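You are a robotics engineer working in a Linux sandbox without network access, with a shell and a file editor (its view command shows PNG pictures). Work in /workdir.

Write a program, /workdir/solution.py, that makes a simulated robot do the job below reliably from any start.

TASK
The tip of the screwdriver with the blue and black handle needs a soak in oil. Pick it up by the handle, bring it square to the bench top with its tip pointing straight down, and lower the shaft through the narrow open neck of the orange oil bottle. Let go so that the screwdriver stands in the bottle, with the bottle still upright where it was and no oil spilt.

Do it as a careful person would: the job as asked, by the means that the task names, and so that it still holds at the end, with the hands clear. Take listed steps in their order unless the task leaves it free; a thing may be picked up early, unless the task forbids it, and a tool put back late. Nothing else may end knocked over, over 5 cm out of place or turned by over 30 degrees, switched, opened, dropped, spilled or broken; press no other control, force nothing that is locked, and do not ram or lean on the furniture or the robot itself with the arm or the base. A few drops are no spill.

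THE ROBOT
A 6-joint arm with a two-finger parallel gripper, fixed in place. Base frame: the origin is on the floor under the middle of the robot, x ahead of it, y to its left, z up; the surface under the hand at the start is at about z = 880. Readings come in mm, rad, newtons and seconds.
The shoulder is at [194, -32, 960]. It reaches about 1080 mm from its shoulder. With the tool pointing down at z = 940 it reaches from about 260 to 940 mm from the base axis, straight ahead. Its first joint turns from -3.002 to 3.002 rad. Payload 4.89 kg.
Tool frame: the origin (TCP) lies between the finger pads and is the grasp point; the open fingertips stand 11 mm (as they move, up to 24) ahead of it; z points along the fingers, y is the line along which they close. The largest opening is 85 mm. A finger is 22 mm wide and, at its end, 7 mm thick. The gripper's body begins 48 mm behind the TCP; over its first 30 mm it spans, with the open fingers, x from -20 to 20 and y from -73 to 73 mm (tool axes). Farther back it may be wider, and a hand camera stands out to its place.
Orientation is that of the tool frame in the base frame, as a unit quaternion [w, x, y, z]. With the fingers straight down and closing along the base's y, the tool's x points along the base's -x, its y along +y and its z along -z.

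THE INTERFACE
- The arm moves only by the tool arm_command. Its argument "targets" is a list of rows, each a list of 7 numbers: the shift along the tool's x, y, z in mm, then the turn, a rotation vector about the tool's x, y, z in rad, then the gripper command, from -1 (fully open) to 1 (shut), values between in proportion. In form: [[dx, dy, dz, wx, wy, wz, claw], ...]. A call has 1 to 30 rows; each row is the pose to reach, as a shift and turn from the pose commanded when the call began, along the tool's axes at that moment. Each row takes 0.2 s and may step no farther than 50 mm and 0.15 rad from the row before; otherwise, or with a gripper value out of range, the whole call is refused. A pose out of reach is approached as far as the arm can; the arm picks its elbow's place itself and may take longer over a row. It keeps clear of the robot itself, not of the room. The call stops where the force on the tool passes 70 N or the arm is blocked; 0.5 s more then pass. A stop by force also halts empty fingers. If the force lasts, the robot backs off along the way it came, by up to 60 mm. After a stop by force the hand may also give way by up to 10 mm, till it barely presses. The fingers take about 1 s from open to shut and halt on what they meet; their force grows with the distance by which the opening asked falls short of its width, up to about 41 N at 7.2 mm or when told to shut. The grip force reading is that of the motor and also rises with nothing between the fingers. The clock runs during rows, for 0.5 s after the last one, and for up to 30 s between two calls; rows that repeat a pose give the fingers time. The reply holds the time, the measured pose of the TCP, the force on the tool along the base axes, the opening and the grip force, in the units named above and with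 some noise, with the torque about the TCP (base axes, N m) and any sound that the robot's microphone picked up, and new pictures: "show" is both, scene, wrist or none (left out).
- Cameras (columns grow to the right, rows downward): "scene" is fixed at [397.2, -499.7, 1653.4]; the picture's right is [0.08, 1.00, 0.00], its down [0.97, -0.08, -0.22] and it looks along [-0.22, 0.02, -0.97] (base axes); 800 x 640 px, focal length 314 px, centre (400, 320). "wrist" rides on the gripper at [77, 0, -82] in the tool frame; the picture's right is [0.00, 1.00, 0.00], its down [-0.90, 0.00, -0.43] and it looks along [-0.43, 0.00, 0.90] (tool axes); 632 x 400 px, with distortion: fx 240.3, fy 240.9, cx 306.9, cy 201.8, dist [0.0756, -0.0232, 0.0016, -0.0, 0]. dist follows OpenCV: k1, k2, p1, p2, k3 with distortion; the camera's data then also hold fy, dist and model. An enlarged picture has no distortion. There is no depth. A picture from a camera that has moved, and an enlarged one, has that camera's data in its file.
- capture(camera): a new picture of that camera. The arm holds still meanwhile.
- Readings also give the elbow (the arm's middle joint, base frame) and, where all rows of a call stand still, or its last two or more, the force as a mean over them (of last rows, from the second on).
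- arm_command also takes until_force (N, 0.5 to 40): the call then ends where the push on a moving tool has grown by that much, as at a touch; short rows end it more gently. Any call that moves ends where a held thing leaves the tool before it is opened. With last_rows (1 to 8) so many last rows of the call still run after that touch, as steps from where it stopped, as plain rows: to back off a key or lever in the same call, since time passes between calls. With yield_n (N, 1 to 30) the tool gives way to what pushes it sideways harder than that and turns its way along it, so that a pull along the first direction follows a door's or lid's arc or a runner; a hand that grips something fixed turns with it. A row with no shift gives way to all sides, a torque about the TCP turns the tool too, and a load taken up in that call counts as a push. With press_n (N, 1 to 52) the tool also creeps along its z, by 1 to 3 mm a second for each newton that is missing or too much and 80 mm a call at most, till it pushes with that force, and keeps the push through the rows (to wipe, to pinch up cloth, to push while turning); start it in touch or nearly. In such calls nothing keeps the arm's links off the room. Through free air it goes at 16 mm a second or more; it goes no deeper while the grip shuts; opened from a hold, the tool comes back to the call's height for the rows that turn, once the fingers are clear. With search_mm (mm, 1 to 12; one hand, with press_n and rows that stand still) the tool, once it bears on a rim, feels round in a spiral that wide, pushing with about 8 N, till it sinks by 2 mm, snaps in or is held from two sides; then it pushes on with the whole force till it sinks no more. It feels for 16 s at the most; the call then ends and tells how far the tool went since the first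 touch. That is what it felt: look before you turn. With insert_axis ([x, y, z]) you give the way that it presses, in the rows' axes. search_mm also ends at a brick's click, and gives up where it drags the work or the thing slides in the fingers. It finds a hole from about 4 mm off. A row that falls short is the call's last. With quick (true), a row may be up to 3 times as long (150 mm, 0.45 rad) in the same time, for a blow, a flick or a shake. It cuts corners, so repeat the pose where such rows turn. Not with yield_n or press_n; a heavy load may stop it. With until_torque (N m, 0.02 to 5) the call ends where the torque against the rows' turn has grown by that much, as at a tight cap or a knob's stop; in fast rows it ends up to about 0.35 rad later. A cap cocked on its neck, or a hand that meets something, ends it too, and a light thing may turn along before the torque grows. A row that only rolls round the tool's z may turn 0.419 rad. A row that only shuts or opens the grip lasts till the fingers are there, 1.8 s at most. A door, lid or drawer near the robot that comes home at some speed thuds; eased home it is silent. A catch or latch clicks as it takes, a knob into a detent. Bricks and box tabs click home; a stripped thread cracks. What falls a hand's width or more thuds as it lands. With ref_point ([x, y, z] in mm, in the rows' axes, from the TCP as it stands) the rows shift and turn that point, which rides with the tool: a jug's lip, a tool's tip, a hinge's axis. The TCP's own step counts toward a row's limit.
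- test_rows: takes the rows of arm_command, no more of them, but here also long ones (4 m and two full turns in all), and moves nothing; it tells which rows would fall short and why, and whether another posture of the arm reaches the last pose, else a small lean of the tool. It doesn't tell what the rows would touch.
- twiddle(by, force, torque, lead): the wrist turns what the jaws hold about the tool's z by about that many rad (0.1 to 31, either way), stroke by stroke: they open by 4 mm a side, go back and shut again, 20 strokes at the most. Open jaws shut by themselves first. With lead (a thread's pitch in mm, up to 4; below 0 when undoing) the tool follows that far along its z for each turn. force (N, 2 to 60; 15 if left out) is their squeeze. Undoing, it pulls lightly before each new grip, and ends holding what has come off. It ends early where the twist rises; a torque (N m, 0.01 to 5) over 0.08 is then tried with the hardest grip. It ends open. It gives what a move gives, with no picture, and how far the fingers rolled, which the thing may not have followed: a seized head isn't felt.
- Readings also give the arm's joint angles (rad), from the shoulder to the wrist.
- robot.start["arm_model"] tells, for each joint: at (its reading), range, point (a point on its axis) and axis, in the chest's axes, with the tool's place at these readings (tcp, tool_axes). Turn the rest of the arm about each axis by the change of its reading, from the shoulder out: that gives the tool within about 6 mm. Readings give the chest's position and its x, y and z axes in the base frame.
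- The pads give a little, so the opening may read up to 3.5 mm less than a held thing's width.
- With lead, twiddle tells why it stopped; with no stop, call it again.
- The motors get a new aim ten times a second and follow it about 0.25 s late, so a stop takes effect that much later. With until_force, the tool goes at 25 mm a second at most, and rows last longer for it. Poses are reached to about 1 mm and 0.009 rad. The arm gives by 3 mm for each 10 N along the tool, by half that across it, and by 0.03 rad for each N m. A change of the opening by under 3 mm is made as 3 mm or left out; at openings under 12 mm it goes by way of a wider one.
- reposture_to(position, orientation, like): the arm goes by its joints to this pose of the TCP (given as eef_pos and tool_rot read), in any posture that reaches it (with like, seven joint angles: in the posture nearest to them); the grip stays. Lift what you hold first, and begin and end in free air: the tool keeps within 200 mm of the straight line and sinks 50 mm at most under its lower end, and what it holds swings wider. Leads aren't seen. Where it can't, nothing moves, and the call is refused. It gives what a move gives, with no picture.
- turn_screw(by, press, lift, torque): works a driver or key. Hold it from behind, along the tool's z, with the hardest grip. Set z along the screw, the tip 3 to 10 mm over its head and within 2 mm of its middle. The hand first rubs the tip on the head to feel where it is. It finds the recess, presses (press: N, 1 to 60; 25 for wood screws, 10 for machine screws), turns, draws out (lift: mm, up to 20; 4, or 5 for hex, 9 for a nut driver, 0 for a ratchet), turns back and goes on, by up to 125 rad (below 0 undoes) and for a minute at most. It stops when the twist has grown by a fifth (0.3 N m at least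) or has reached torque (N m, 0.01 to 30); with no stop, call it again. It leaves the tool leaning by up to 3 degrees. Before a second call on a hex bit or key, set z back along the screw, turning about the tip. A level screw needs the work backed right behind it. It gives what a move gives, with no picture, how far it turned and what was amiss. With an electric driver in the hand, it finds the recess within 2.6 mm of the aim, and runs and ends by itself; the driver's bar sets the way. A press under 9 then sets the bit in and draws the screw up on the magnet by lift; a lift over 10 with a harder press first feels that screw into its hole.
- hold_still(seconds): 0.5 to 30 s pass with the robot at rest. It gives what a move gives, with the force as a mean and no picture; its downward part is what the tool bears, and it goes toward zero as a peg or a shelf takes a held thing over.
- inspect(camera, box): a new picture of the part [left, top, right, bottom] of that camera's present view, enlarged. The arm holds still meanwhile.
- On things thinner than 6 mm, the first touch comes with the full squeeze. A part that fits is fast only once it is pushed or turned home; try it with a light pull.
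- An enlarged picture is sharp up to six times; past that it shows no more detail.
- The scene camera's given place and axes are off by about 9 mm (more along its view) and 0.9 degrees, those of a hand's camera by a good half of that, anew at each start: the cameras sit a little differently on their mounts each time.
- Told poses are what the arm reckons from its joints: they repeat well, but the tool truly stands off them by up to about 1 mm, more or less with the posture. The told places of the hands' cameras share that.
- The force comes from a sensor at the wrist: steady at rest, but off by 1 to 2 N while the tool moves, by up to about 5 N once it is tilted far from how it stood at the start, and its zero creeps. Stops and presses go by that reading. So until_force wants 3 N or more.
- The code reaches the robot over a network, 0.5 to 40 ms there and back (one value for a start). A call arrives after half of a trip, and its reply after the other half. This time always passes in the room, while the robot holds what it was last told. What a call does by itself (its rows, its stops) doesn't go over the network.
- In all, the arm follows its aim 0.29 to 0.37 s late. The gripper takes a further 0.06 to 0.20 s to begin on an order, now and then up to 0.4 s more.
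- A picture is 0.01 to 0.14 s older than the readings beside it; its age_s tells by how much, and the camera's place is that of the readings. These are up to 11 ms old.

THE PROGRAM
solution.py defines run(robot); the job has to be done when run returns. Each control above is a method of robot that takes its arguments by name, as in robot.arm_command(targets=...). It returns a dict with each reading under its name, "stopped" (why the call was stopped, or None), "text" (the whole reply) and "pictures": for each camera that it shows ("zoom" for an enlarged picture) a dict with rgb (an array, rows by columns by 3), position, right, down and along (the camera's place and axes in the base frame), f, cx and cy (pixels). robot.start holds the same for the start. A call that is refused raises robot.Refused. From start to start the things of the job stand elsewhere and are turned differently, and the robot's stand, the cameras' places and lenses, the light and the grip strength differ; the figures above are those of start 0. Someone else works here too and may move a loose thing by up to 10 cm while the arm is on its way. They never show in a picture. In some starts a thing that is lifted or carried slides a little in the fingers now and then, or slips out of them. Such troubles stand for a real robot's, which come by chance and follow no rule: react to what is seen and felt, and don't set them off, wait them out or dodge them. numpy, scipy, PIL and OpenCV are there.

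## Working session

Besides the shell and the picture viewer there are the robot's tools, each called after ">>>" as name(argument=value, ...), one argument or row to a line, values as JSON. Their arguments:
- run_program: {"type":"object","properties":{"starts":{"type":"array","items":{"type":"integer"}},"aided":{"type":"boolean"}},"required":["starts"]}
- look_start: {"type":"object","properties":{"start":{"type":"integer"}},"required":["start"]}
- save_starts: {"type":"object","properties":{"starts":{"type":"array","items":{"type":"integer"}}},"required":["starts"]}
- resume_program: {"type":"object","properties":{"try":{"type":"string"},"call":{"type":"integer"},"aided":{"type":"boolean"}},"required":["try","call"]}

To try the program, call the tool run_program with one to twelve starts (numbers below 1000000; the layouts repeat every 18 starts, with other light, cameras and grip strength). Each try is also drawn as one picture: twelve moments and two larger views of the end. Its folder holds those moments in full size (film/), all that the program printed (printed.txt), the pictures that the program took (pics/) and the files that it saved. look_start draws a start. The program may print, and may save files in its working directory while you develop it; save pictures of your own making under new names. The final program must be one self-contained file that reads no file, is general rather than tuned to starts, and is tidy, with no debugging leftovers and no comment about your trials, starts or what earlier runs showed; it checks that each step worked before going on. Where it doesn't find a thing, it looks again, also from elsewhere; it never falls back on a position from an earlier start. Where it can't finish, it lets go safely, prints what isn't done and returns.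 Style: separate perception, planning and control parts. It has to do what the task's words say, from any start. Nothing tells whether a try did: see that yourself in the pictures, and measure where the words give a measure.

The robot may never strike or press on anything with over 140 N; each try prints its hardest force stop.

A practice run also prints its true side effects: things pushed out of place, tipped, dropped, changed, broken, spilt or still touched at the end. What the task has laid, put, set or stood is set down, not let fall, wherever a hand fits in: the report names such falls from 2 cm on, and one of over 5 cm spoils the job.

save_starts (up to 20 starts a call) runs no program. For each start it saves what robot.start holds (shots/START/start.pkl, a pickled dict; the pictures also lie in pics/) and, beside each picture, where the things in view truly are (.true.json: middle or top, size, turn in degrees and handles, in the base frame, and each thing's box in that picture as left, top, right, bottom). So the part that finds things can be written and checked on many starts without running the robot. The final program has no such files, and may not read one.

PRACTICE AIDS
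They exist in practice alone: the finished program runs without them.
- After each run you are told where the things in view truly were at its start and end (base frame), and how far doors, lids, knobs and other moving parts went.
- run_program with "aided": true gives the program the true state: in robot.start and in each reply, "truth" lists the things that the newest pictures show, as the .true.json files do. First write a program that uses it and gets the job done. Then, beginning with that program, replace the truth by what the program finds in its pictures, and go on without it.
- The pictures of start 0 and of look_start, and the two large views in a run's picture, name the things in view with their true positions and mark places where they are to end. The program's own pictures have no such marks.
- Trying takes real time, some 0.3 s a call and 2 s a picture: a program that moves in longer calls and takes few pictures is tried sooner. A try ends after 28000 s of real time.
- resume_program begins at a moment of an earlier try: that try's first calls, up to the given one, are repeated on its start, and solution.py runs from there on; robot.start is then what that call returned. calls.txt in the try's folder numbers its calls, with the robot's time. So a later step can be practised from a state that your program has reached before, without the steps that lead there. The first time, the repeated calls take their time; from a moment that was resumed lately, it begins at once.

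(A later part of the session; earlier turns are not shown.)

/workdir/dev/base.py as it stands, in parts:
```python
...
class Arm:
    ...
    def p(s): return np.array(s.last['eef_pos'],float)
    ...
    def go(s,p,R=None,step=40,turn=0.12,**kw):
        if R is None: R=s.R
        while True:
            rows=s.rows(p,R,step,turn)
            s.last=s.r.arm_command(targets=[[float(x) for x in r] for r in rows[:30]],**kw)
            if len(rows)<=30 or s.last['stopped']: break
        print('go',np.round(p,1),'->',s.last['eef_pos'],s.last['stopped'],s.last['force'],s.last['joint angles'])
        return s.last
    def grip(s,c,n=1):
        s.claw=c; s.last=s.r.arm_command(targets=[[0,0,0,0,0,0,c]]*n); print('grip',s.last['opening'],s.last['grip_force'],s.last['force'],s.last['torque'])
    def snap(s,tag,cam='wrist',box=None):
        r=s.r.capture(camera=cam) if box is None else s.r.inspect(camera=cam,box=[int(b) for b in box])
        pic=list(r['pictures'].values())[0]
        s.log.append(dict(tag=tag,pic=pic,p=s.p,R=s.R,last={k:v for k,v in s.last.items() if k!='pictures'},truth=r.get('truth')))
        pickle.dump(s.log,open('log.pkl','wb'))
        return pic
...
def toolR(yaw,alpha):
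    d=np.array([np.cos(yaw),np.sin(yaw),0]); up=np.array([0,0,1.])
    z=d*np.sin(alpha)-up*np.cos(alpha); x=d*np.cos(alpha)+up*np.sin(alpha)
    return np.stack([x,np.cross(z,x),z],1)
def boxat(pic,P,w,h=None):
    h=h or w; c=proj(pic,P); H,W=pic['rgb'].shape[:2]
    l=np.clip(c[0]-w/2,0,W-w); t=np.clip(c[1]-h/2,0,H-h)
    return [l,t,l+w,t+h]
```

View /workdir/m0.jpg

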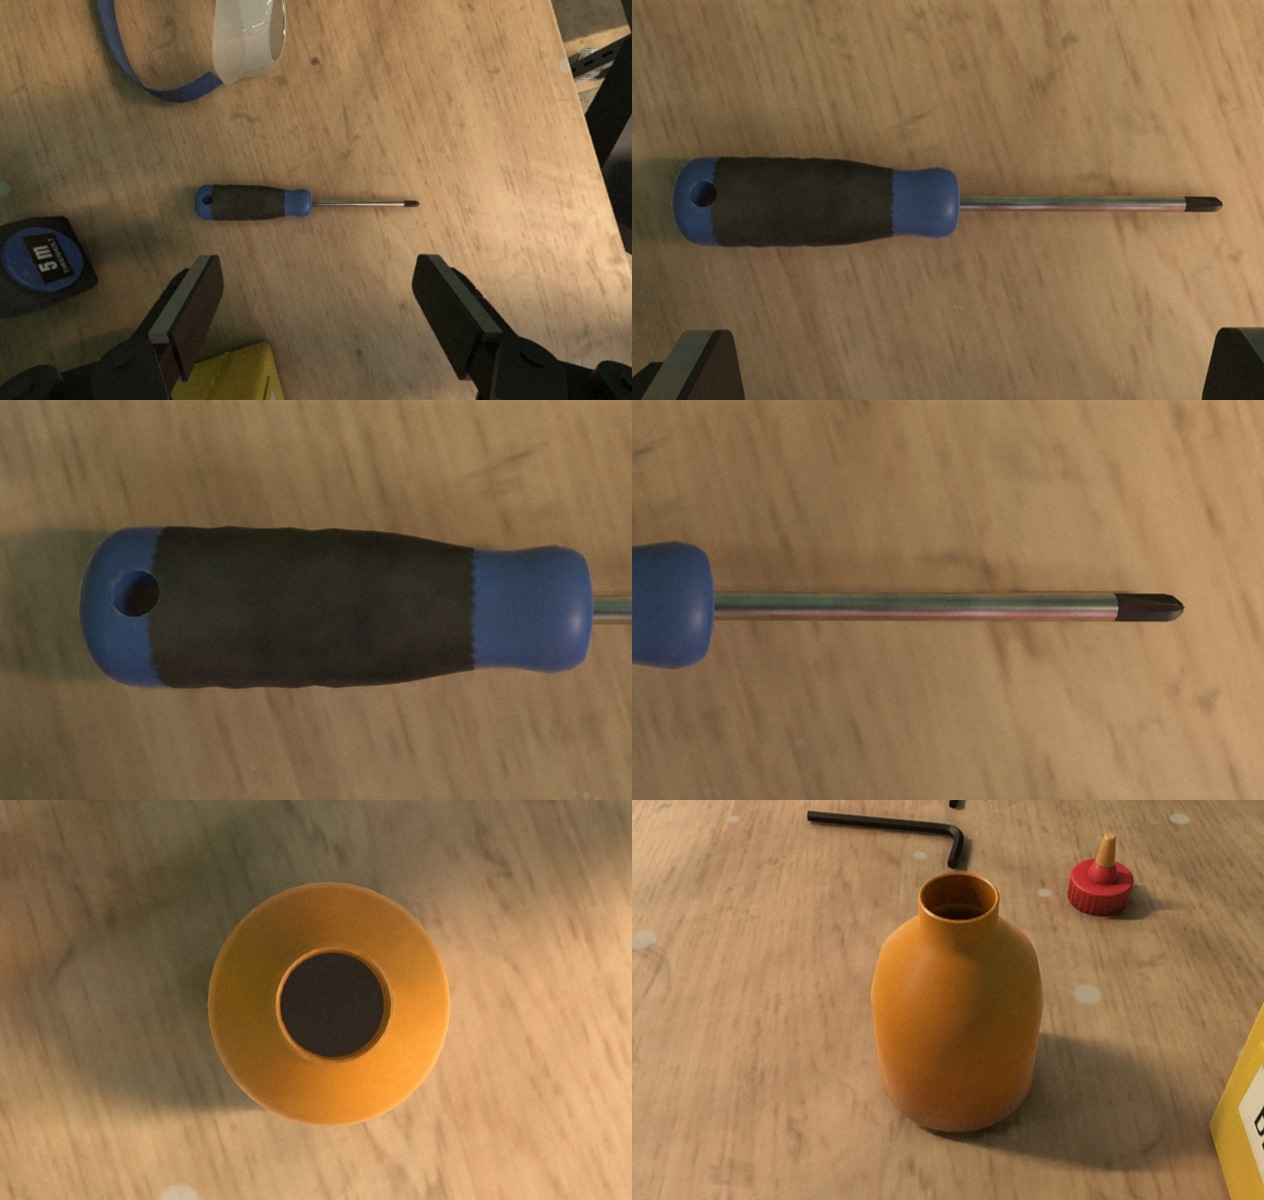

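View /workdir/m1.jpg

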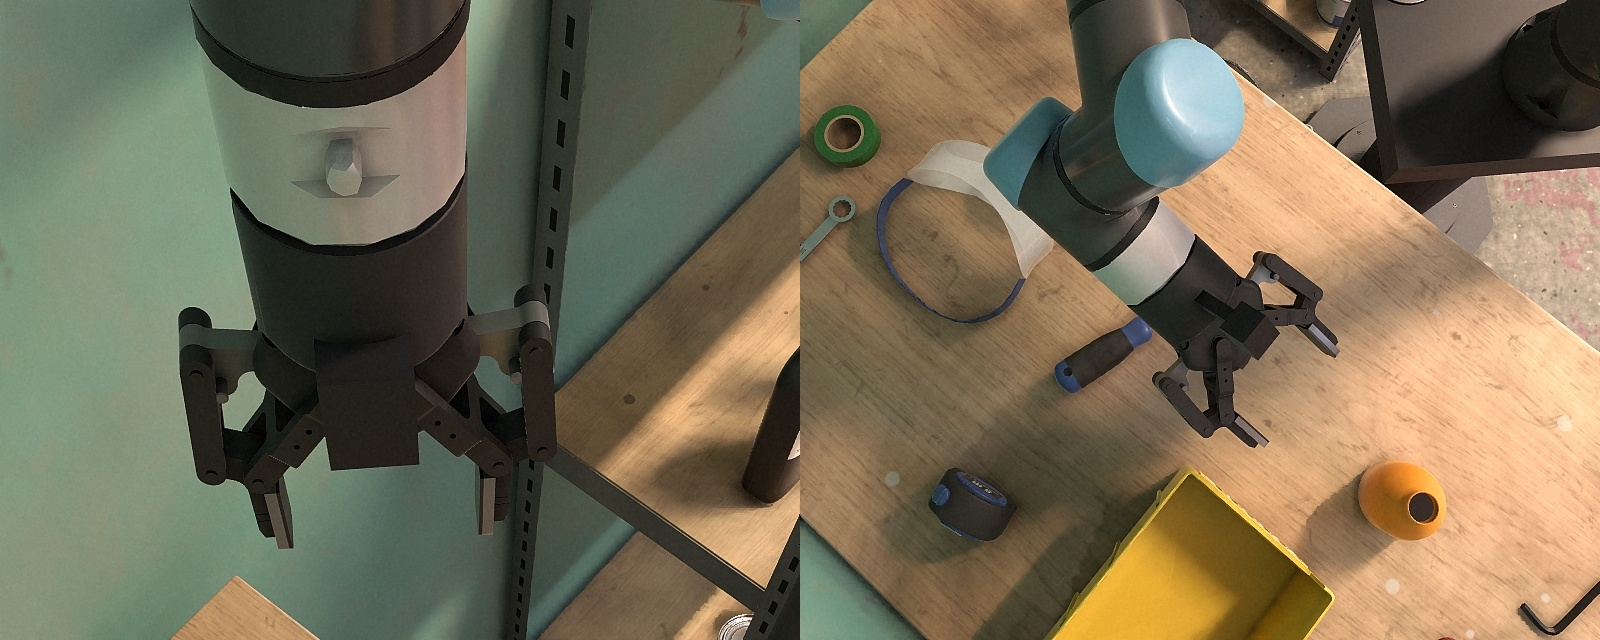

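```bash
cd /workdir; cat > dev/ex2.py <<'E'
def run(robot):
    a=Arm(robot)
    z=np.array([0.,-1,0]); y=np.array([0,0,1.]); 
    z=np.array([.5,-.866,0])
    R0=toolR(np.radians(-60),np.radians(90))
    a.go([330,-450,1280],toolR(np.radians(210),0))
    for sgn in (1,):
        R=np.stack([np.cross(y,z),y,z],1)
        R=Rot.from_rotvec(np.radians(0)*z).as_matrix()@R
        x=np.array([-.866,-.5,0]); R=np.stack([x,np.cross(z,x),z],1)
        a.go([450,-600,1280],R)
        s=a.snap('scene','scene'); a.snap('side_open','scene',boxat(s,a.p-R[:,2]*90,300,240))
        a.grip(1-2*32/85,1)
        a.snap('side_32','scene',boxat(s,a.p-R[:,2]*90,300,240))
        a.snap('w32')
        a.grip(1-2*55/85,1)
        a.snap('side_55','scene',boxat(s,a.p-R[:,2]*90,300,240))
E
cat dev/base.py dev/ex2.py > solution.py
cat > dev/room.py <<'E'
import pickle,numpy as np,cv2,json,sys
sys.path.insert(0,'dev')
from base import proj
out=[]
for s in (0,1,5,9,11,12,15,16):
    d=pickle.load(open(f'shots/{s}/start.pkl','rb')); p=d['pictures']['scene']
    U,V=np.meshgrid(np.arange(-900,1000,3.),np.arange(0,1100,3.))
    P=np.stack([(U+V)*.7071,(U-V)*.7071,U*0+880],-1)-p['position']
    z=P@p['along']; x=p['cx']+p['f']*(P@p['right'])/z; y=p['cy']+p['f']*(P@p['down'])/z
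    x[z<0]=-5
    im=cv2.remap(p['rgb'][:,:,::-1].copy(),x.astype('f4'),y.astype('f4'),cv2.INTER_LINEAR)
    for u in range(-800,1000,200): cv2.line(im,((u+900)//3,0),((u+900)//3,400),(255,255,255),1); cv2.putText(im,str(u),((u+900)//3,12),0,.4,(0,255,255))
    for v in range(200,1100,200): cv2.line(im,(0,v//3),(700,v//3),(255,255,255),1); cv2.putText(im,str(v),(0,v//3),0,.4,(0,255,255))
    cv2.putText(im,str(s),(10,360),0,.8,(0,0,255),2)
    out.append(im)
cv2.imwrite('m0.jpg',np.vstack([np.hstack(out[i:i+2]) for i in range(0,8,2)]))
for s in range(18):
    t=json.load(open(f'shots/{s}/pics/000_scene.true.json'))['things']
    uv=lambda c:(round((c[0]+c[1])*.7071),round((c[0]-c[1])*.7071))
    print(s,'sd',uv(t[0]['centre']),'handle',uv(t[0]['handles'][0]),'yaw',t[0]['yaw'],'bottle',uv(t[1]['centre']),[(x['name'][:5],uv(x['centre'])) for x in t[2:3]])
E
python3 dev/room.py
```

```text
0 sd (-134, 597) handle (-149, 651) yaw 119.0 bottle (147, 570) [('safet', (-330, 647))]
1 sd (-363, 449) handle (-361, 506) yaw 137.0 bottle (123, 481) [('vice ', (770, 332))]
2 sd (105, 422) handle (102, 478) yaw 132.0 bottle (465, 367) [('6 mm ', (494, 498))]
3 sd (171, 400) handle (139, 446) yaw 100.0 bottle (148, 586) []
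4 sd (67, 565) handle (110, 602) yaw -176.0 bottle (273, 410) []
5 sd (-287, 430) handle (-343, 424) yaw 39.0 bottle (185, 651) []
6 sd (115, 448) handle (170, 459) yaw -146.0 bottle (424, 591) [('nozzl', (270, 600))]
7 sd (-44, 569) handle (-83, 527) yaw -1.0 bottle (60, 407) [('safet', (-330, 647))]
8 sd (-57, 487) handle (-110, 470) yaw 26.0 bottle (409, 629) [('nozzl', (271, 650))]
9 sd (-232, 475) handle (-276, 511) yaw 84.0 bottle (192, 515) [('spare', (0, 837))]
10 sd (-76, 526) handle (-124, 555) yaw 76.0 bottle (349, 547) []
11 sd (-154, 379) handle (-98, 367) yaw -123.0 bottle (95, 530) [('safet', (-380, 647))]
12 sd (-364, 433) handle (-389, 484) yaw 109.0 bottle (84, 436) [('6 mm ', (272, 548))]
13 sd (-148, 467) handle (-138, 524) yaw 145.0 bottle (153, 430) [('6 mm ', (371, 548))]
14 sd (-225, 458) handle (-247, 406) yaw -22.0 bottle (19, 426) [('safet', (-380, 647))]
15 sd (-165, 441) handle (-180, 386) yaw -30.0 bottle (120, 506) [('safet', (-380, 647))]
16 sd (-414, 475) handle (-380, 430) yaw -81.0 bottle (82, 598) [('spare', (50, 836))]
17 sd (-158, 475) handle (-115, 439) yaw -95.0 bottle (163, 533) [('safet', (-330, 647))]
```

>>> run_program(
  starts=[0],
)

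```text
start 0: the program ran to its end; ended at 8 s after 9 calls; force stops 0; side effects: none; picture: runs/003_start0/film.png
truly, at the start (base frame, mm): cross screwdriver middle [328.0, -517.0, 895.0], turned 119.0 degrees; oil bottle middle [507.0, -299.0, 927.0], turned 129.0 degrees; safety goggles middle [224.0, -691.0, 917.0], turned -135.0 degrees
truly, at the end (base frame, mm): cross screwdriver middle [328.0, -517.0, 895.0], turned 119.0 degrees; oil bottle middle [507.0, -299.0, 927.0], turned 129.0 degrees; tape measure middle [479.0, -690.0, 913.0], turned -125.0 degrees; spares bin middle [592.0, -521.0, 942.0], turned -135.0 degrees; safety goggles middle [224.0, -691.0, 917.0], turned -135.0 degrees
go [ 330 -450 1280] -> [329.7, -450.5, 1280.1] None [-0.3, -0.2, 0.1] [-1.286, 0.098, 0.0, 1.112, 1.21, 1.576, -1.805]
go [ 450 -600 1280] -> [450.4, -598.8, 1279.9] None [1.9, -2.6, 2.0] [-1.251, 0.264, 0.0, 1.813, 3.643, 1.367, -1.564]
grip 31.6 0.0 [1.8, -2.2, 1.7] [0.28, 0.16, -0.13]
grip 54.9 0.0 [1.8, -2.3, 1.7] [0.27, 0.15, -0.14]
```

View /workdir/m0.jpg

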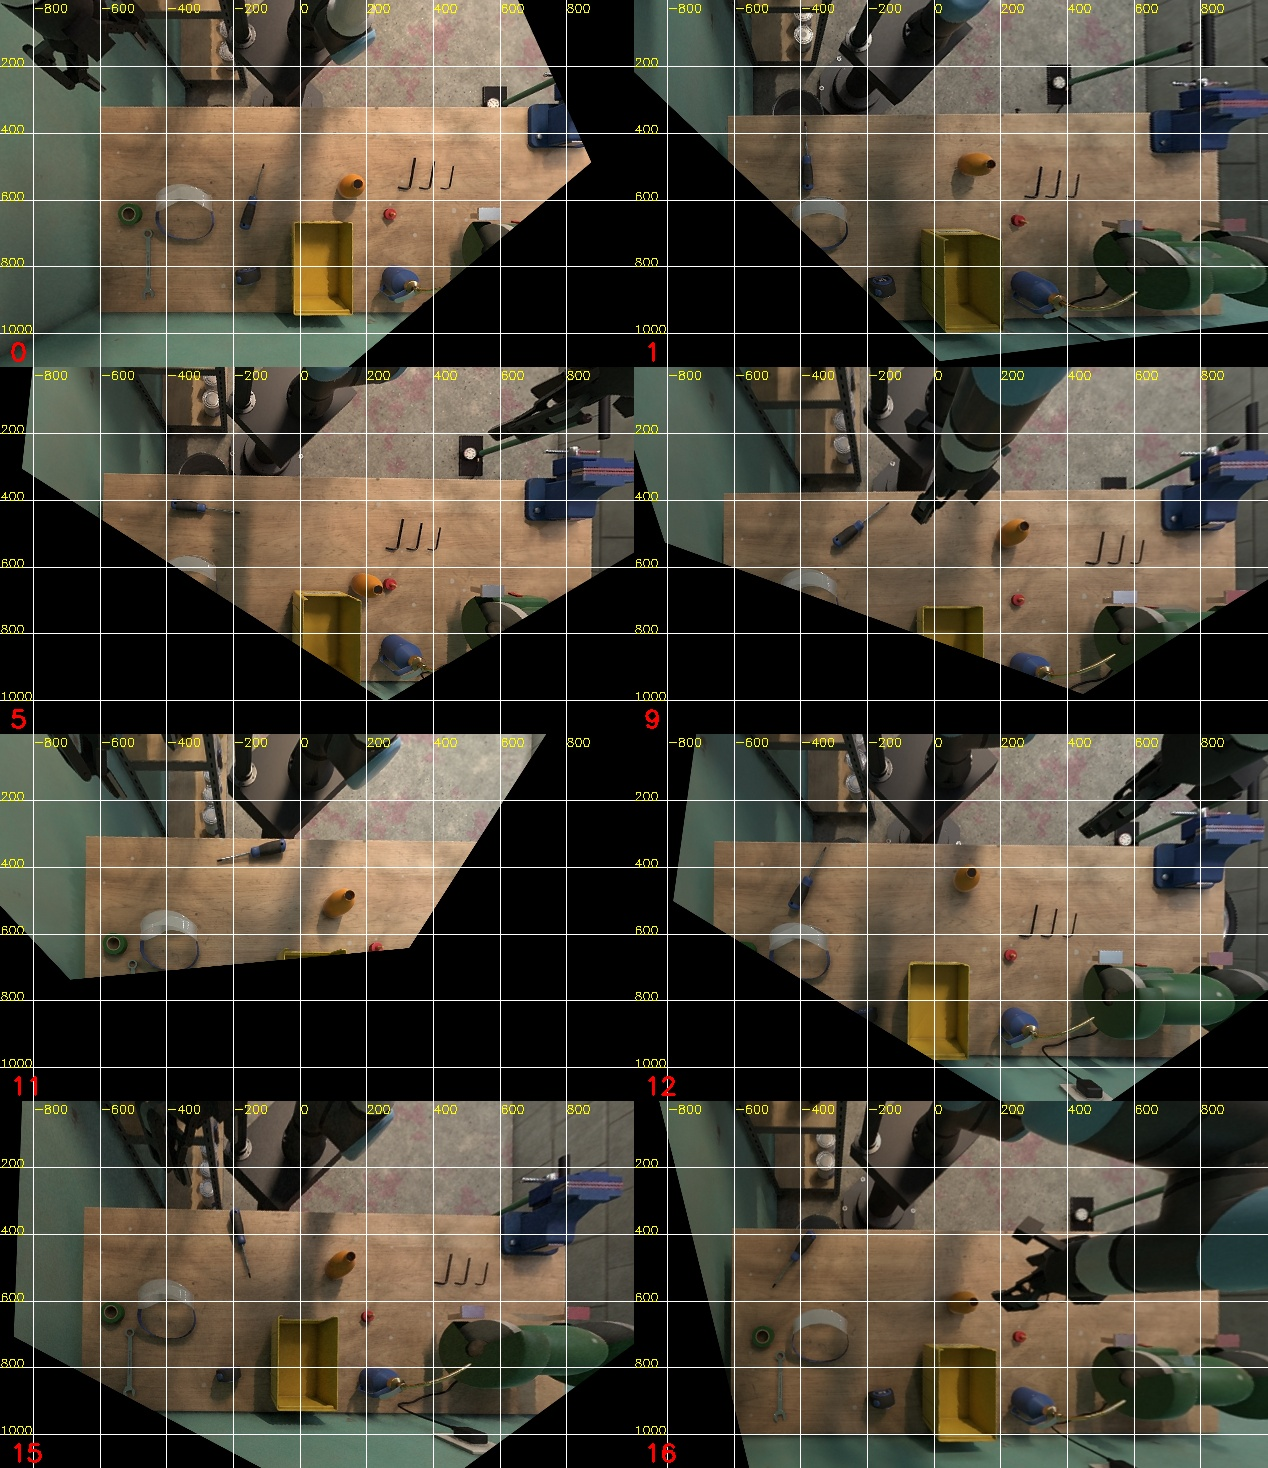

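```bash
cd /workdir; cat > dev/handprof.py <<'E'
import pickle,cv2,numpy as np,sys
sys.path.insert(0,'dev')
from base import proj
L={e['tag']:e for e in pickle.load(open('runs/003_start0/log.pkl','rb'))}
out=[]
for tag in ('side_open','side_32'):
    e=L[tag];p=e['pic']
    Z,X=np.meshgrid(np.arange(-260,60,.4),np.arange(120,-120,-.4))
    P=e['p']+X[...,None]*e['R'][:,0]+Z[...,None]*e['R'][:,2]-p['position']
    z=P@p['along']; x=p['cx']+p['f']*(P@p['right'])/z; y=p['cy']+p['f']*(P@p['down'])/z
    im=cv2.remap(p['rgb'][:,:,::-1].copy(),x.astype('f4'),y.astype('f4'),cv2.INTER_LINEAR)
    im=(255*(im/255.)**.6).astype('u1')
    for zz in range(-240,60,40): cv2.line(im,(int((zz+260)/.4),0),(int((zz+260)/.4),600),(255,255,255),1); cv2.putText(im,str(zz),(int((zz+260)/.4),12),0,.4,(0,0,255))
    for xx in range(-80,120,40): cv2.line(im,(0,int((120-xx)/.4)),(800,int((120-xx)/.4)),(255,255,255),1); cv2.putText(im,str(xx),(0,int((120-xx)/.4)),0,.4,(0,0,255))
    out.append(im); print(e['R'].T@(p['position']-e['p']))
cv2.imwrite('m0.jpg',np.hstack(out))
E
python3 dev/handprof.py
```

```text
[  -6.0606317  -373.0142696  -113.91630006]
[  -6.59689817 -373.22336484 -113.74801479]
```

View /workdir/m0.jpg

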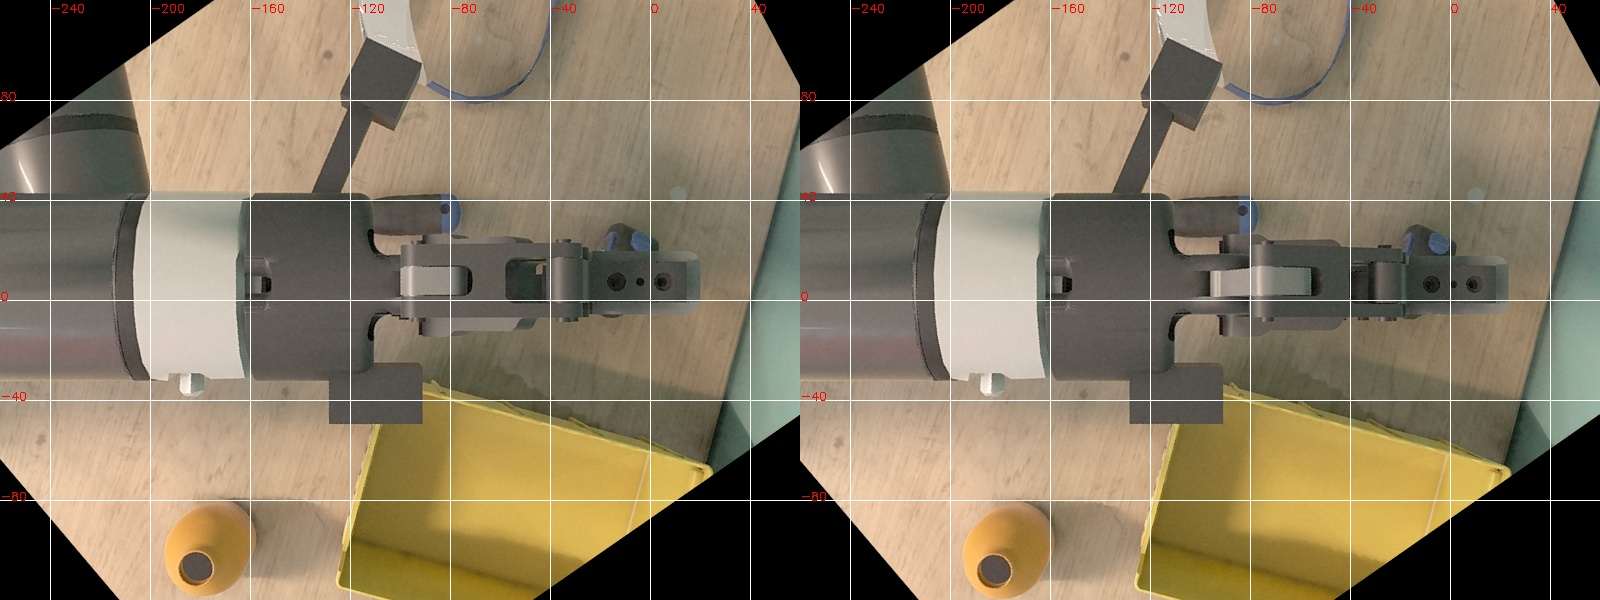

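```bash
cd /workdir; cat > dev/kin.py <<'E'
import numpy as np
from scipy.spatial.transform import Rotation
UP=np.array([0.,0.,1.])
def turn(v): return Rotation.from_rotvec(v).as_matrix()
def turn_vector(R): return Rotation.from_matrix(R).as_rotvec()
class Kinematics:
    def __init__(self,start):
        m=start['arm_model']; A=np.array(start['chest axes'],float).T; o=np.array(start['chest position'],float)
        self.used=[i for i,a in enumerate(m['axis']) if np.linalg.norm(a)>.5]
        self.home=np.array(m['at'])[self.used]; self.limits=np.array(m['range'])[self.used]
        self.points=np.array(m['point'])[self.used]@A.T+o
        ax=np.array(m['axis'])[self.used]@A.T; self.axes=ax/np.linalg.norm(ax,axis=1)[:,None]
        self.tcp=A@np.array(m['tcp'])+o
        self.tool=Rotation.from_matrix(A@np.array(m['tool_axes']).T).as_matrix()
    def forward(self,q):
        turns=turn(self.axes*(q-self.home)[:,None]); R=np.eye(3); t=np.zeros(3); P=[];X=[]
        for p,a,T in zip(self.points,self.axes,turns):
            P.append(R@p+t); X.append(R@a); t=t+R@(p-T@p); R=R@T
        return R@self.tcp+t,R@self.tool,np.array(P),np.array(X)
    def inverse(self,p,R,q):
        q=np.array(q,float)
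        for _ in range(60):
            pp,RR,P,X=self.forward(q); e=np.r_[(p-pp)/300,turn_vector(R@RR.T)]
            if np.linalg.norm(e)<1e-3: return q
            J=np.vstack([np.cross(X,pp-P).T/300,X.T])
            d=np.linalg.solve(J.T@J+1e-4*np.eye(6),J.T@e); q+=d*min(1,.4/np.abs(d).max())
        return None
def grasp_R(yaw,lean):
    d=np.array([np.cos(yaw),np.sin(yaw),0]); z=d*np.sin(lean)-UP*np.cos(lean); x=-d*np.cos(lean)-UP*np.sin(lean)
    return np.stack([x,np.cross(z,x),z],1)
def insert_R(az,lean):
    d=np.array([np.cos(az),np.sin(az),0]); z=d*np.cos(lean)-UP*np.sin(lean); x=UP*np.cos(lean)+d*np.sin(lean)
    return np.stack([x,np.cross(z,x),z],1)
E
cat > dev/k1.py <<'E'
import sys,pickle,json; sys.path.insert(0,'dev')
from kin import *
np.set_printoptions(precision=2,suppress=True,linewidth=200)
lean=np.radians(17)
for s in range(18):
    d=pickle.load(open(f'shots/{s}/start.pkl','rb')); K=Kinematics(d)
    t=json.load(open(f'shots/{s}/pics/000_scene.true.json'))['things']
    h=np.array(t[0]['handles'][0]); yaw=np.radians(t[0]['yaw']); b=np.array(t[1]['centre'])
    def ik(p,R):
        best=None
        for j7 in (-2.5,0,2.5):
            q=K.inverse(p,R,[np.arctan2(p[1],p[0]-60)-.3,.2,1.6,1.5,1.57,j7])
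            if q is not None and 0<q[4]<np.pi: q[5]=(q[5]+np.pi)%(2*np.pi)-np.pi; return q
    print(s,'grasp',ik(h+[0,0,9],grasp_R(yaw,lean)))
    if s in (7,8):
        for az in range(-180,180,20):
            q=ik(np.r_[b[:2],1040],insert_R(np.radians(az),lean))
            if q is not None:
                P=K.forward(q)[2]; uv=lambda c:np.round([(c[0]+c[1])*.7071,(c[0]-c[1])*.7071,c[2]])
                print('    ',az,q,uv(P[3]),uv(P[4]),uv(P[5]))
E
python3 dev/k1.py
```

```text
0 grasp [-1.28  0.59  1.37  1.67  1.63  2.94]
1 grasp [-1.63  0.51  1.53  1.85  1.8   2.28]
2 grasp [-0.94  0.16  1.99  1.86  1.6   3.04]
3 grasp [-0.96  0.06  2.11  1.9   1.45 -2.72]
4 grasp [-0.81  0.4   1.7   1.9   1.8   2.29]
5 grasp [-1.9   0.34  1.77  1.85  1.41 -2.6 ]
6 grasp [-0.64  0.1   2.12  2.12  1.85  1.92]
7 grasp [-1.46  0.11  2.15  2.31  1.28 -1.44]
     -180 [-0.7   0.35  1.63  0.79  2.23 -0.24] [  94.  545. 1204.] [ 220.  533. 1204.] [ 156.  503. 1082.]
     -160 [-0.59  0.24  1.79  0.94  2.45 -0.38] [ 136.  484. 1200.] [ 261.  459. 1200.] [ 183.  464. 1082.]
     -140 [-0.51  0.08  2.02  1.24  2.68 -0.66] [ 151.  399. 1187.] [ 273.  364. 1187.] [ 195.  418. 1082.]
     -120 [-0.47 -0.07  2.35  2.1   2.84 -1.38] [ 132.  293. 1129.] [ 253.  253. 1129.] [ 191.  371. 1082.]
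     -100 [-0.5   0.06  2.59  3.46  2.7  -2.43] [ 108.  243. 1038.] [ 230.  208. 1038.] [ 171.  329. 1081.]
     -80 [-0.69  0.03  2.75  3.97  2.24 -2.9 ] [  63.  192. 1018.] [ 189.  180. 1018.] [ 138.  295. 1082.]
     -60 [-1.27 -0.24  2.96  3.98  1.36  3.08] [  21.   98. 1015.] [ 134.  157. 1015.] [  95.  275. 1082.]
     -40 [-2.34 -1.66  2.66  0.76  0.31  1.32] [ 136.   48. 1134.] [ 137.  175. 1134.] [  48.  272. 1082.]
     -20 [-2.14 -1.02  2.62  0.98  0.37  0.91] [  15.   55. 1169.] [  42.  180. 1169.] [   3.  283. 1082.]
     0 [-1.99 -0.55  2.46  1.    0.5   0.59] [ -93.  103. 1190.] [ -47.  221. 1190.] [ -36.  310. 1082.]
     20 [-1.83 -0.23  2.27  0.95  0.67  0.4 ] [-173.  175. 1199.] [-109.  285. 1199.] [ -63.  349. 1082.]
     40 [-1.68 -0.01  2.06  0.88  0.85  0.27] [-220.  263. 1203.] [-140.  362. 1203.] [ -75.  395. 1082.]
     60 [-1.53  0.16  1.88  0.81  1.03  0.18] [-234.  356. 1205.] [-140.  441. 1205.] [ -71.  442. 1082.]
     80 [-1.38  0.29  1.71  0.74  1.22  0.11] [-218.  443. 1206.] [-112.  513. 1206.] [ -51.  484. 1082.]
     100 [-1.23  0.38  1.58  0.69  1.41  0.05] [-175.  515. 1206.] [ -60.  569. 1206.] [ -18.  518. 1082.]
     120 [-1.09  0.43  1.5   0.66  1.61 -0.01] [-112.  564. 1206.] [   9.  602. 1206.] [  25.  538. 1082.]
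     140 [-0.95  0.45  1.48  0.66  1.81 -0.07] [ -40.  587. 1206.] [  85.  607. 1206.] [  72.  542. 1082.]
     160 [-0.82  0.42  1.53  0.7   2.02 -0.15] [  32.  580. 1205.] [ 159.  584. 1205.] [ 117.  530. 1082.]
8 grasp [-1.58  0.06  2.15  2.08  1.31 -2.05]
     -120 [-0.11  0.88  0.79  0.75  2.64 -0.59] [ 496.  600. 1190.] [ 595.  521. 1190.] [ 541.  593. 1082.]
     -100 [-0.09  0.64  1.36  1.72  2.83 -1.28] [ 440.  504. 1139.] [ 537.  422. 1139.] [ 521.  551. 1082.]
     -80 [-0.1   0.64  1.65  3.01  2.74 -2.33] [ 396.  462. 1045.] [ 494.  381. 1045.] [ 487.  517. 1082.]
     -60 [-0.16  0.59  1.81  3.53  2.41 -2.8 ] [ 341.  444. 1021.] [ 444.  370. 1021.] [ 445.  497. 1082.]
     -40 [-0.29  0.52  1.98  3.74  1.96 -3.01] [ 263.  431. 1016.] [ 374.  370. 1016.] [ 398.  493. 1082.]
     -20 [-0.46  0.47  2.07  3.81  1.47  3.11] [ 182.  432. 1015.] [ 302.  391. 1015.] [ 352.  505. 1082.]
     0 [-0.63  0.47  2.07  3.75  0.98  2.93] [ 115.  450. 1017.] [ 240.  430. 1017.] [ 313.  532. 1082.]
     20 [-0.74  0.49  1.99  3.47  0.56  2.63] [  70.  482. 1027.] [ 197.  476. 1027.] [ 286.  571. 1082.]
     40 [-0.78  0.44  1.87  2.6   0.31  1.88] [  51.  513. 1082.] [ 178.  513. 1082.] [ 274.  617. 1081.]
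     60 [-0.77  0.52  1.46  1.31  0.38  0.86] [  58.  612. 1173.] [ 185.  610. 1173.] [ 278.  664. 1082.]
     80 [-0.73  0.76  0.99  0.71  0.62  0.44] [  90.  719. 1197.] [ 217.  711. 1197.] [ 298.  707. 1082.]
     100 [-0.66  1.06  0.42  0.3   0.87  0.26] [ 146.  796. 1203.] [ 272.  780. 1203.] [ 332.  740. 1081.]
9 grasp [-1.63  0.43  1.62  1.76  1.56 -3.1 ]
10 grasp [-1.41  0.35  1.75  1.83  1.45 -2.75]
11 grasp [-1.45 -0.24  2.54  2.52  1.76  0.68]
12 grasp [-1.72  0.54  1.46  1.74  1.71  2.68]
13 grasp [-1.32  0.31  1.81  1.9   1.76  2.46]
14 grasp [-1.91  0.03  2.23  2.28  1.27 -1.53]
15 grasp [-1.88 -0.14  2.41  2.33  1.28 -1.34]
16 grasp [-1.91  0.24  2.07  2.57  1.43 -0.48]
17 grasp [-1.45 -0.08  2.43  2.65  1.63  0.2 ]
```

```bash
cd /workdir; cat > dev/ex3.py <<'E'
LEAN=np.radians(17)
def joints(a): return np.array(a.last['joint angles'])[[0,1,3,4,5,6]]
def ik(K,p,R):
    for j5 in (1.5,3.2):
      for j7 in (-2.5,0,2.5):
        q=K.inverse(p,R,[np.arctan2(p[1],p[0]-60)-.3,.2,1.6,j5,1.57,j7])
        if q is not None and 0<q[4]<np.pi and 0<q[2]<2.8 and -1.1<q[3]<4.7: q[5]=(q[5]+np.pi)%(2*np.pi)-np.pi; return q
def follow(a,K,p1,q1,step=30,dq=.1,**kw):
    q0=joints(a); p0=a.p
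    n=int(max(2,np.linalg.norm(p1-p0)/step,np.abs(q1-q0).max()/dq,np.linalg.norm((q1-q0)[3:])/dq))+1
    poses=[(p0+(p1-p0)*t,K.forward(q0+(q1-q0)*t)[1]) for t in np.linspace(0,1,n+1)[1:]]
    for i in range(0,n,20):
        rows=[[*map(float,a.R.T@(p-a.p)),*map(float,turn_vector(a.R.T@R)),a.claw] for p,R in poses[i:i+20]]
        a.last=a.r.arm_command(targets=rows,**kw)
        print('follow',a.last['t'],a.last['eef_pos'],a.last['stopped'],a.last['opening'],a.last['joint angles'],a.last.get('sound'))
        if a.claw>0: a.snap('carry')
        if a.last['stopped']: print(a.last['text']); return False
    return True
def run(robot):
    a=Arm(robot); K=Kinematics(robot.start); T={}
    def upd(r):
        for t in r.get('truth') or []: T[t['name']]=t
    def look(tag,cam='wrist',box=None):
        pic=a.snap(tag,cam,box); upd(a.log[-1]); 
        return pic
    def state():
        sd=T['cross screwdriver']; return np.array(sd['handles'][0]),np.radians(sd['yaw']),np.array(T['oil bottle']['centre'])
    upd(robot.start); h,yaw,b=state()
    for k,c in enumerate([b,(b+h)/2,h]):
        az=np.arctan2(c[1],c[0]); r=np.hypot(*c[:2]); r=max(r,450)
        p=np.array([r*np.cos(az),r*np.sin(az),1230]); R=grasp_R(az,0)
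        follow(a,K,p,ik(K,p,R)); look(f'survey{k}')
    for it in range(3):
        h,yaw,b=state(); print('handle',h,np.degrees(yaw),'bottle',b)
        for dy in (0,.05,-.05,.1,-.1,.15,-.15):
            R=grasp_R(yaw+dy,LEAN); g=np.r_[h[:2],880+27]; q=ik(K,g+[0,0,130],R); q2=ik(K,g,R)
            if abs(q[5])<3.02 and abs(q2[5])<3.02 and q[5]*q2[5]>-1: break
        a.claw=1-2*62/85
        follow(a,K,g+[0,0,130],q); a.go(g+[0,0,130],R)
        w=look('pre'); look('pre_z',box=boxat(w,T['cross screwdriver']['centre'],316,200))
        if np.linalg.norm(state()[0]-h)<3: break
    a.go(g+[0,0,45],R); w=look('near')
    print('moved?',state())
    a.go(g-[0,0,8],R,step=5,until_force=4); 
    a.go(a.p*[1,1,0]+[0,0,880+26],R)
    look('down')
    a.grip(1,1); a.grip(1,3); look('closed'); print(T['cross screwdriver'])
    a.go(a.p+[0,0,30],R,step=10); w=look('lift'); print(T['cross screwdriver'],a.last['opening'])
    a.go(a.p*[1,1,0]+[0,0,1160],R,step=25); look('lift2')
    h,yaw,b=state(); q0=joints(a); best=None
    for az in np.radians(np.arange(0,360,10)):
        Ri=insert_R(az,LEAN); qs=[ik(K,np.r_[b[:2],z],Ri) for z in (1160,1040)]
        if any(q is None or abs(q[5])>2.9 or not .45<q[4]<2.7 or q[2]>2.5 or q[1]<-.5 for q in qs) or np.abs(qs[0]-qs[1]).max()>1: continue
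        c=np.abs(qs[0]-q0).sum()+20*max(0,-np.cos(az+np.pi/4)+.0)
        if best is None or c<best[0]: best=(c,az,qs[0],Ri)
    c,az,q,Ri=best; print('az',np.degrees(az),q)
    if not follow(a,K,np.r_[b[:2]-60*np.array([np.cos(az),np.sin(az)]),1170],q): return
    for it in range(3):
        look('hover_s','scene'); w=look('hover'); sd=T['cross screwdriver']; print(sd,a.last['opening'],a.last['force'])
        c=np.array(sd['centre']); d=c-sd['handles'][0]; d/=np.linalg.norm(d); tip=c+102*d; b=state()[2]
        print('in tool',np.round(a.R.T@(np.array(sd['handles'][0])-a.p),1),np.round(a.R.T@d,3),'b',b)
        if it==2: break
        a.go(a.p+np.r_[b[:2],974+25]-tip,Ri)
    look('hover_z',box=[200,250,420,400])
    a.go(a.p-[0,0,45],Ri,step=4,until_force=4); look('in1'); look('in1_z',box=[200,250,420,400])
    a.go(a.p-[0,0,62],Ri,step=4,until_force=4); look('in2'); print(T['cross screwdriver'])
    a.go(a.p-[0,0,25],Ri,step=1,until_force=3); look('in3'); print(T['cross screwdriver'])
    print(robot.hold_still(seconds=.5)['force'])
    a.grip(1-2*40/85,3); look('open1'); a.grip(-1,3); look('open2'); print(T['cross screwdriver'])
    a.go(a.p-Ri[:,2]*90,Ri,step=15); look('end'); s=look('end_s','scene'); look('end_sz','scene',boxat(s,b+[0,0,60],160,128)); print(T['cross screwdriver'],T['oil bottle'])
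E
cat dev/base.py dev/kin.py dev/ex3.py > solution.py
```

```text
(no output)
```

>>> run_program(
  starts=[0,7],
  aided=true,
)

```text
start 0: the program ran to its end; ended at 48 s after 52 calls; force stops 0; side effects: none; picture: runs/004_start0/film.png
truly, at the start (base frame, mm): cross screwdriver middle [328.0, -517.0, 895.0], turned 119.0 degrees; oil bottle middle [507.0, -299.0, 927.0], turned 129.0 degrees; safety goggles middle [224.0, -691.0, 917.0], turned -135.0 degrees
truly, at the end (base frame, mm): cross screwdriver middle [498.0, -309.0, 979.0], turned 48.0 degrees; oil bottle middle [507.0, -299.0, 927.0], turned 128.0 degrees; spares bin middle [592.0, -521.0, 942.0], turned -135.0 degrees; nozzle cap middle [651.0, -268.0, 899.0], turned -45.0 degrees; 6 mm hex key middle [600.0, -145.0, 883.0], turned 125.0 degrees; tape measure middle [479.0, -690.0, 913.0], turned -125.0 degrees; oil can middle [804.0, -365.0, 973.0], turned -105.0 degrees; 5 mm hex key middle [647.0, -105.0, 883.0], turned 125.0 degrees
: 90, 'foot_top_z': [998.0, 1202.0], 'handles': [[507.0, -298.0, 1157.0]]} 33.3 [2.0, 3.2, 2.8]
in tool [ 3.6 -0.3 11. ] [-0.959  0.015  0.282] b [ 507. -299.  927.]
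go [ 498.4 -303.9 1157.8] -> [498.2, -303.8, 1157.7] None [2.0, 2.8, 2.6] [-1.309, 0.141, 0.0, 1.614, 0.806, 0.515, 0.553]
{'name': 'cross screwdriver', 'centre': [507.0, -297.0, 1101.0], 'size': [204.0, 34.0, 31.0], 'yaw': 12.0, 'tilt': 91, 'foot_top_z': [999.0, 1203.0], 'handles': [[507.0, -297.0, 1158.0]]} 33.3 [2.0, 2.8, 2.6]
in tool [ 3.5  0.4 10.6] [-0.958 -0.006  0.288] b [ 507. -299.  927.]
go [ 498.2 -303.8 1112.7] -> [498.7, -303.9, 1132.6] stopped in row 9: the force on the tool changed by as much as was asked; the commanded pose now lies on the row's line, as far along as the tool got [2.5, 3.3, 4.5] [-1.307, 0.152, 0.0, 1.665, 0.887, 0.52, 0.571]
go [ 498.7 -303.9 1070.6] -> [498.7, -303.8, 1132.6] stopped in row 2: the force on the tool changed by as much as was asked; the commanded pose now lies on the row's line, as far along as the tool got [2.6, 3.1, 3.8] [-1.307, 0.152, 0.0, 1.665, 0.888, 0.52, 0.571]
{'name': 'cross screwdriver', 'centre': [507.0, -297.0, 1076.0], 'size': [204.0, 34.0, 31.0], 'yaw': -68.0, 'tilt': 90, 'foot_top_z': [974.0, 1178.0], 'handles': [[507.0, -297.0, 1132.0]]}
go [ 498.7 -303.8 1107.6] -> [498.6, -303.8, 1132.6] stopped in row 3: the force on the tool changed by as much as was asked; the commanded pose now lies on the row's line, as far along as the tool got [2.7, 3.0, 4.2] [-1.307, 0.152, 0.0, 1.665, 0.887, 0.52, 0.571]
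{'name': 'cross screwdriver', 'centre': [507.0, -297.0, 1076.0], 'size': [204.0, 34.0, 31.0], 'yaw': -63.0, 'tilt': 90, 'foot_top_z': [974.0, 1178.0], 'handles': [[507.0, -297.0, 1132.0]]}
[2.6, 3.4, 3.5]
grip 40.0 0.0 [2.5, 2.9, 3.4] [-0.4, 0.51, -0.06]
grip 84.8 0.0 [2.5, 3.2, 3.4] [-0.42, 0.5, -0.09]
{'name': 'cross screwdriver', 'centre': [493.0, -311.0, 1072.0], 'size': [204.0, 34.0, 31.0], 'yaw': 38.0, 'tilt': 101, 'foot_top_z': [968.0, 1176.0], 'handles': [[484.0, -318.0, 1128.0]]}
go [ 432.5 -358.9 1158.9] -> [432.0, -359.4, 1158.7] None [3.2, 3.6, 3.2] [-1.454, 0.213, 0.0, 1.508, 0.665, 0.642, 0.424]
{'name': 'cross screwdriver', 'centre': [498.0, -309.0, 979.0], 'size': [204.0, 34.0, 31.0], 'yaw': 48.0, 'tilt': 107, 'foot_top_z': [876.0, 1081.0], 'handles': [[487.0, -321.0, 1033.0]]} {'name': 'oil bottle', 'centre': [507.0, -299.0, 927.0], 'size': [66.0, 64.0, 94.0], 'yaw': 128.0, 'tilt': 0, 'foot_top_z': [880.0, 974.0]}

start 7: the program ran to its end; ended at 41 s after 51 calls; force stops 0; side effects: screwdriver on the floor; screwdriver was dropped, not set down; picture: runs/004_start7/film.png
truly, at the start (base frame, mm): cross screwdriver middle [371.0, -433.0, 895.0], turned -1.0 degrees; oil bottle middle [330.0, -245.0, 927.0], turned 121.0 degrees; safety goggles middle [224.0, -691.0, 917.0], turned -135.0 degrees
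truly, at the end (base frame, mm): cross screwdriver middle [215.0, 233.0, 11.0], turned 176.0 degrees; oil bottle middle [330.0, -245.0, 927.0], turned 121.0 degrees; safety goggles middle [224.0, -691.0, 917.0], turned -135.0 degrees
': [998.0, 1203.0], 'handles': [[327.0, -243.0, 1157.0]]} 32.8 [-2.5, 0.2, -2.3]
in tool [ 2.8  0.1 11.1] [-0.959  0.01   0.282] b [ 330. -245.  927.]
go [ 321.2 -249.5 1157.6] -> [321.4, -248.9, 1157.6] None [-2.3, 0.1, -2.3] [-1.698, -0.096, 0.0, 1.827, 0.553, 0.867, 0.267]
{'name': 'cross screwdriver', 'centre': [330.0, -242.0, 1101.0], 'size': [204.0, 34.0, 31.0], 'yaw': -6.0, 'tilt': 90, 'foot_top_z': [998.0, 1203.0], 'handles': [[330.0, -241.0, 1157.0]]} 32.8 [-2.3, 0.1, -2.3]
in tool [ 2.8 -0.5 11.3] [-0.959  0.019  0.282] b [ 330. -245.  927.]
go [ 321.4 -248.9 1112.6] -> [321.6, -248.5, 1133.0] stopped in row 9: the force on the tool changed by as much as was asked; the commanded pose now lies on the row's line, as far along as the tool got [-2.3, 0.3, -0.2] [-1.698, -0.086, 0.0, 1.881, 0.618, 0.866, 0.267]
go [ 321.6 -248.5 1071. ] -> [321.5, -248.4, 1133.0] stopped in row 2: the force on the tool changed by as much as was asked; the commanded pose now lies on the row's line, as far along as the tool got [-2.0, 0.5, -0.5] [-1.698, -0.086, 0.0, 1.881, 0.618, 0.866, 0.267]
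{'name': 'cross screwdriver', 'centre': [330.0, -242.0, 1076.0], 'size': [204.0, 34.0, 31.0], 'yaw': 6.0, 'tilt': 90, 'foot_top_z': [974.0, 1178.0], 'handles': [[330.0, -241.0, 1132.0]]}
go [ 321.5 -248.4 1108. ] -> [321.5, -248.4, 1133.0] stopped in row 3: the force on the tool changed by as much as was asked; the commanded pose now lies on the row's line, as far along as the tool got [-2.1, 0.4, -1.0] [-1.698, -0.086, 0.0, 1.881, 0.618, 0.866, 0.267]
{'name': 'cross screwdriver', 'centre': [330.0, -242.0, 1076.0], 'size': [204.0, 34.0, 31.0], 'yaw': 2.0, 'tilt': 90, 'foot_top_z': [974.0, 1178.0], 'handles': [[330.0, -241.0, 1132.0]]}
[-2.1, 0.4, -1.1]
grip 40.8 0.0 [-2.5, 0.2, -1.3] [0.13, -0.2, -0.18]
grip 85.2 0.1 [-2.4, 0.3, -1.4] [0.13, -0.2, -0.17]
{'name': 'cross screwdriver', 'centre': [313.0, -257.0, 1071.0], 'size': [204.0, 34.0, 31.0], 'yaw': 44.0, 'tilt': 102, 'foot_top_z': [968.0, 1175.0], 'handles': [[305.0, -265.0, 1127.0]]}
go [ 255.9 -304.  1159.3] -> [255.3, -303.6, 1158.8] None [-1.8, 0.9, -1.7] [-1.834, 0.021, 0.0, 1.707, 0.517, 0.988, 0.201]
{'name': 'cross screwdriver', 'centre': [215.0, 233.0, 11.0], 'size': [204.0, 34.0, 31.0], 'yaw': 176.0, 'tilt': 117, 'foot_top_z': [-22.0, 44.0], 'handles': [[271.0, 229.0, 17.0]]} {'name': 'oil bottle', 'centre': [330.0, -245.0, 927.0], 'size': [66.0, 64.0, 94.0], 'yaw': 121.0, 'tilt': 0, 'foot_top_z': [880.0, 974.0]}
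```

```bash
cd /workdir; cat > dev/mont.py <<'E'
import pickle,cv2,numpy as np,sys
L=pickle.load(open(sys.argv[1]+'/log.pkl','rb'))
cols=int(sys.argv[2]); ims=[]
for t in sys.argv[3:]:
    name,_,k=t.partition(':'); es=[e for e in L if e['tag']==name]; e=es[int(k or -1)]
    im=cv2.resize(e['pic']['rgb'][:,:,::-1],(632,400)).copy(); cv2.putText(im,t,(5,15),0,.5,(0,255,255)); ims.append(im)
while len(ims)%cols: ims.append(ims[0]*0)
cv2.imwrite('m0.jpg',np.vstack([np.hstack(ims[i:i+cols]) for i in range(0,len(ims),cols)]),[1,90])
E
python3 dev/mont.py runs/004_start0 2 pre near closed hover hover_z in1_z; grep -v "^{" runs/004_start0/printed.txt | cut -c1-200 | sed -n 4,16p
```

```text
handle [ 355. -566.  895.] 119.0 bottle [ 507. -299.  927.]
follow 12.5 [354.7, -566.6, 1112.7] None 62.4 [-1.288, 0.435, 0.0, 1.079, 1.337, 1.611, 1.665] None
follow 15.7 [355.6, -566.1, 1038.1] None 62.4 [-1.276, 0.515, 0.0, 1.136, 1.365, 1.634, 2.939] None
go [ 355. -566. 1037.] -> [354.6, -565.6, 1037.1] None [0.3, 0.6, 1.0] [-1.278, 0.513, 0.0, 1.141, 1.367, 1.634, 2.936]
go [ 355. -566.  952.] -> [354.7, -566.4, 951.8] None [0.5, 1.4, 1.2] [-1.279, 0.557, 0.0, 1.295, 1.559, 1.632, 2.943]
moved? (array([ 355., -566.,  895.]), np.float64(2.076941809873252), array([ 507., -299.,  927.]))
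go [ 355. -566.  899.] -> [355.3, -566.0, 900.8] stopped in row 11: the force on the tool changed by as much as was asked; the commanded pose now lies on the row's line, as far along as the tool got [
go [ 355.3 -566.   906. ] -> [355.2, -566.0, 906.4] None [0.5, 1.3, 0.6] [-1.278, 0.592, 0.0, 1.361, 1.662, 1.634, 2.936]
grip 33.3 40.1 [0.3, 1.4, 0.8] [-0.22, 0.02, 0.04]
grip 33.3 41.0 [0.7, 1.2, 0.6] [-0.19, 0.08, 0.05]
go [ 355.2 -566.   936.4] -> [355.2, -565.7, 935.5] None [0.6, 1.6, -0.6] [-1.278, 0.567, 0.0, 1.321, 1.597, 1.632, 2.936]
go [ 355.2 -565.7 1160. ] -> [354.6, -565.3, 1160.2] None [0.6, 1.0, -0.6] [-1.278, 0.545, 0.0, 0.777, 1.03, 1.634, 2.936]
az 40.0 [-1.28854404  0.13980206  1.61167967  0.82911481  0.5054117   0.58534652]
```

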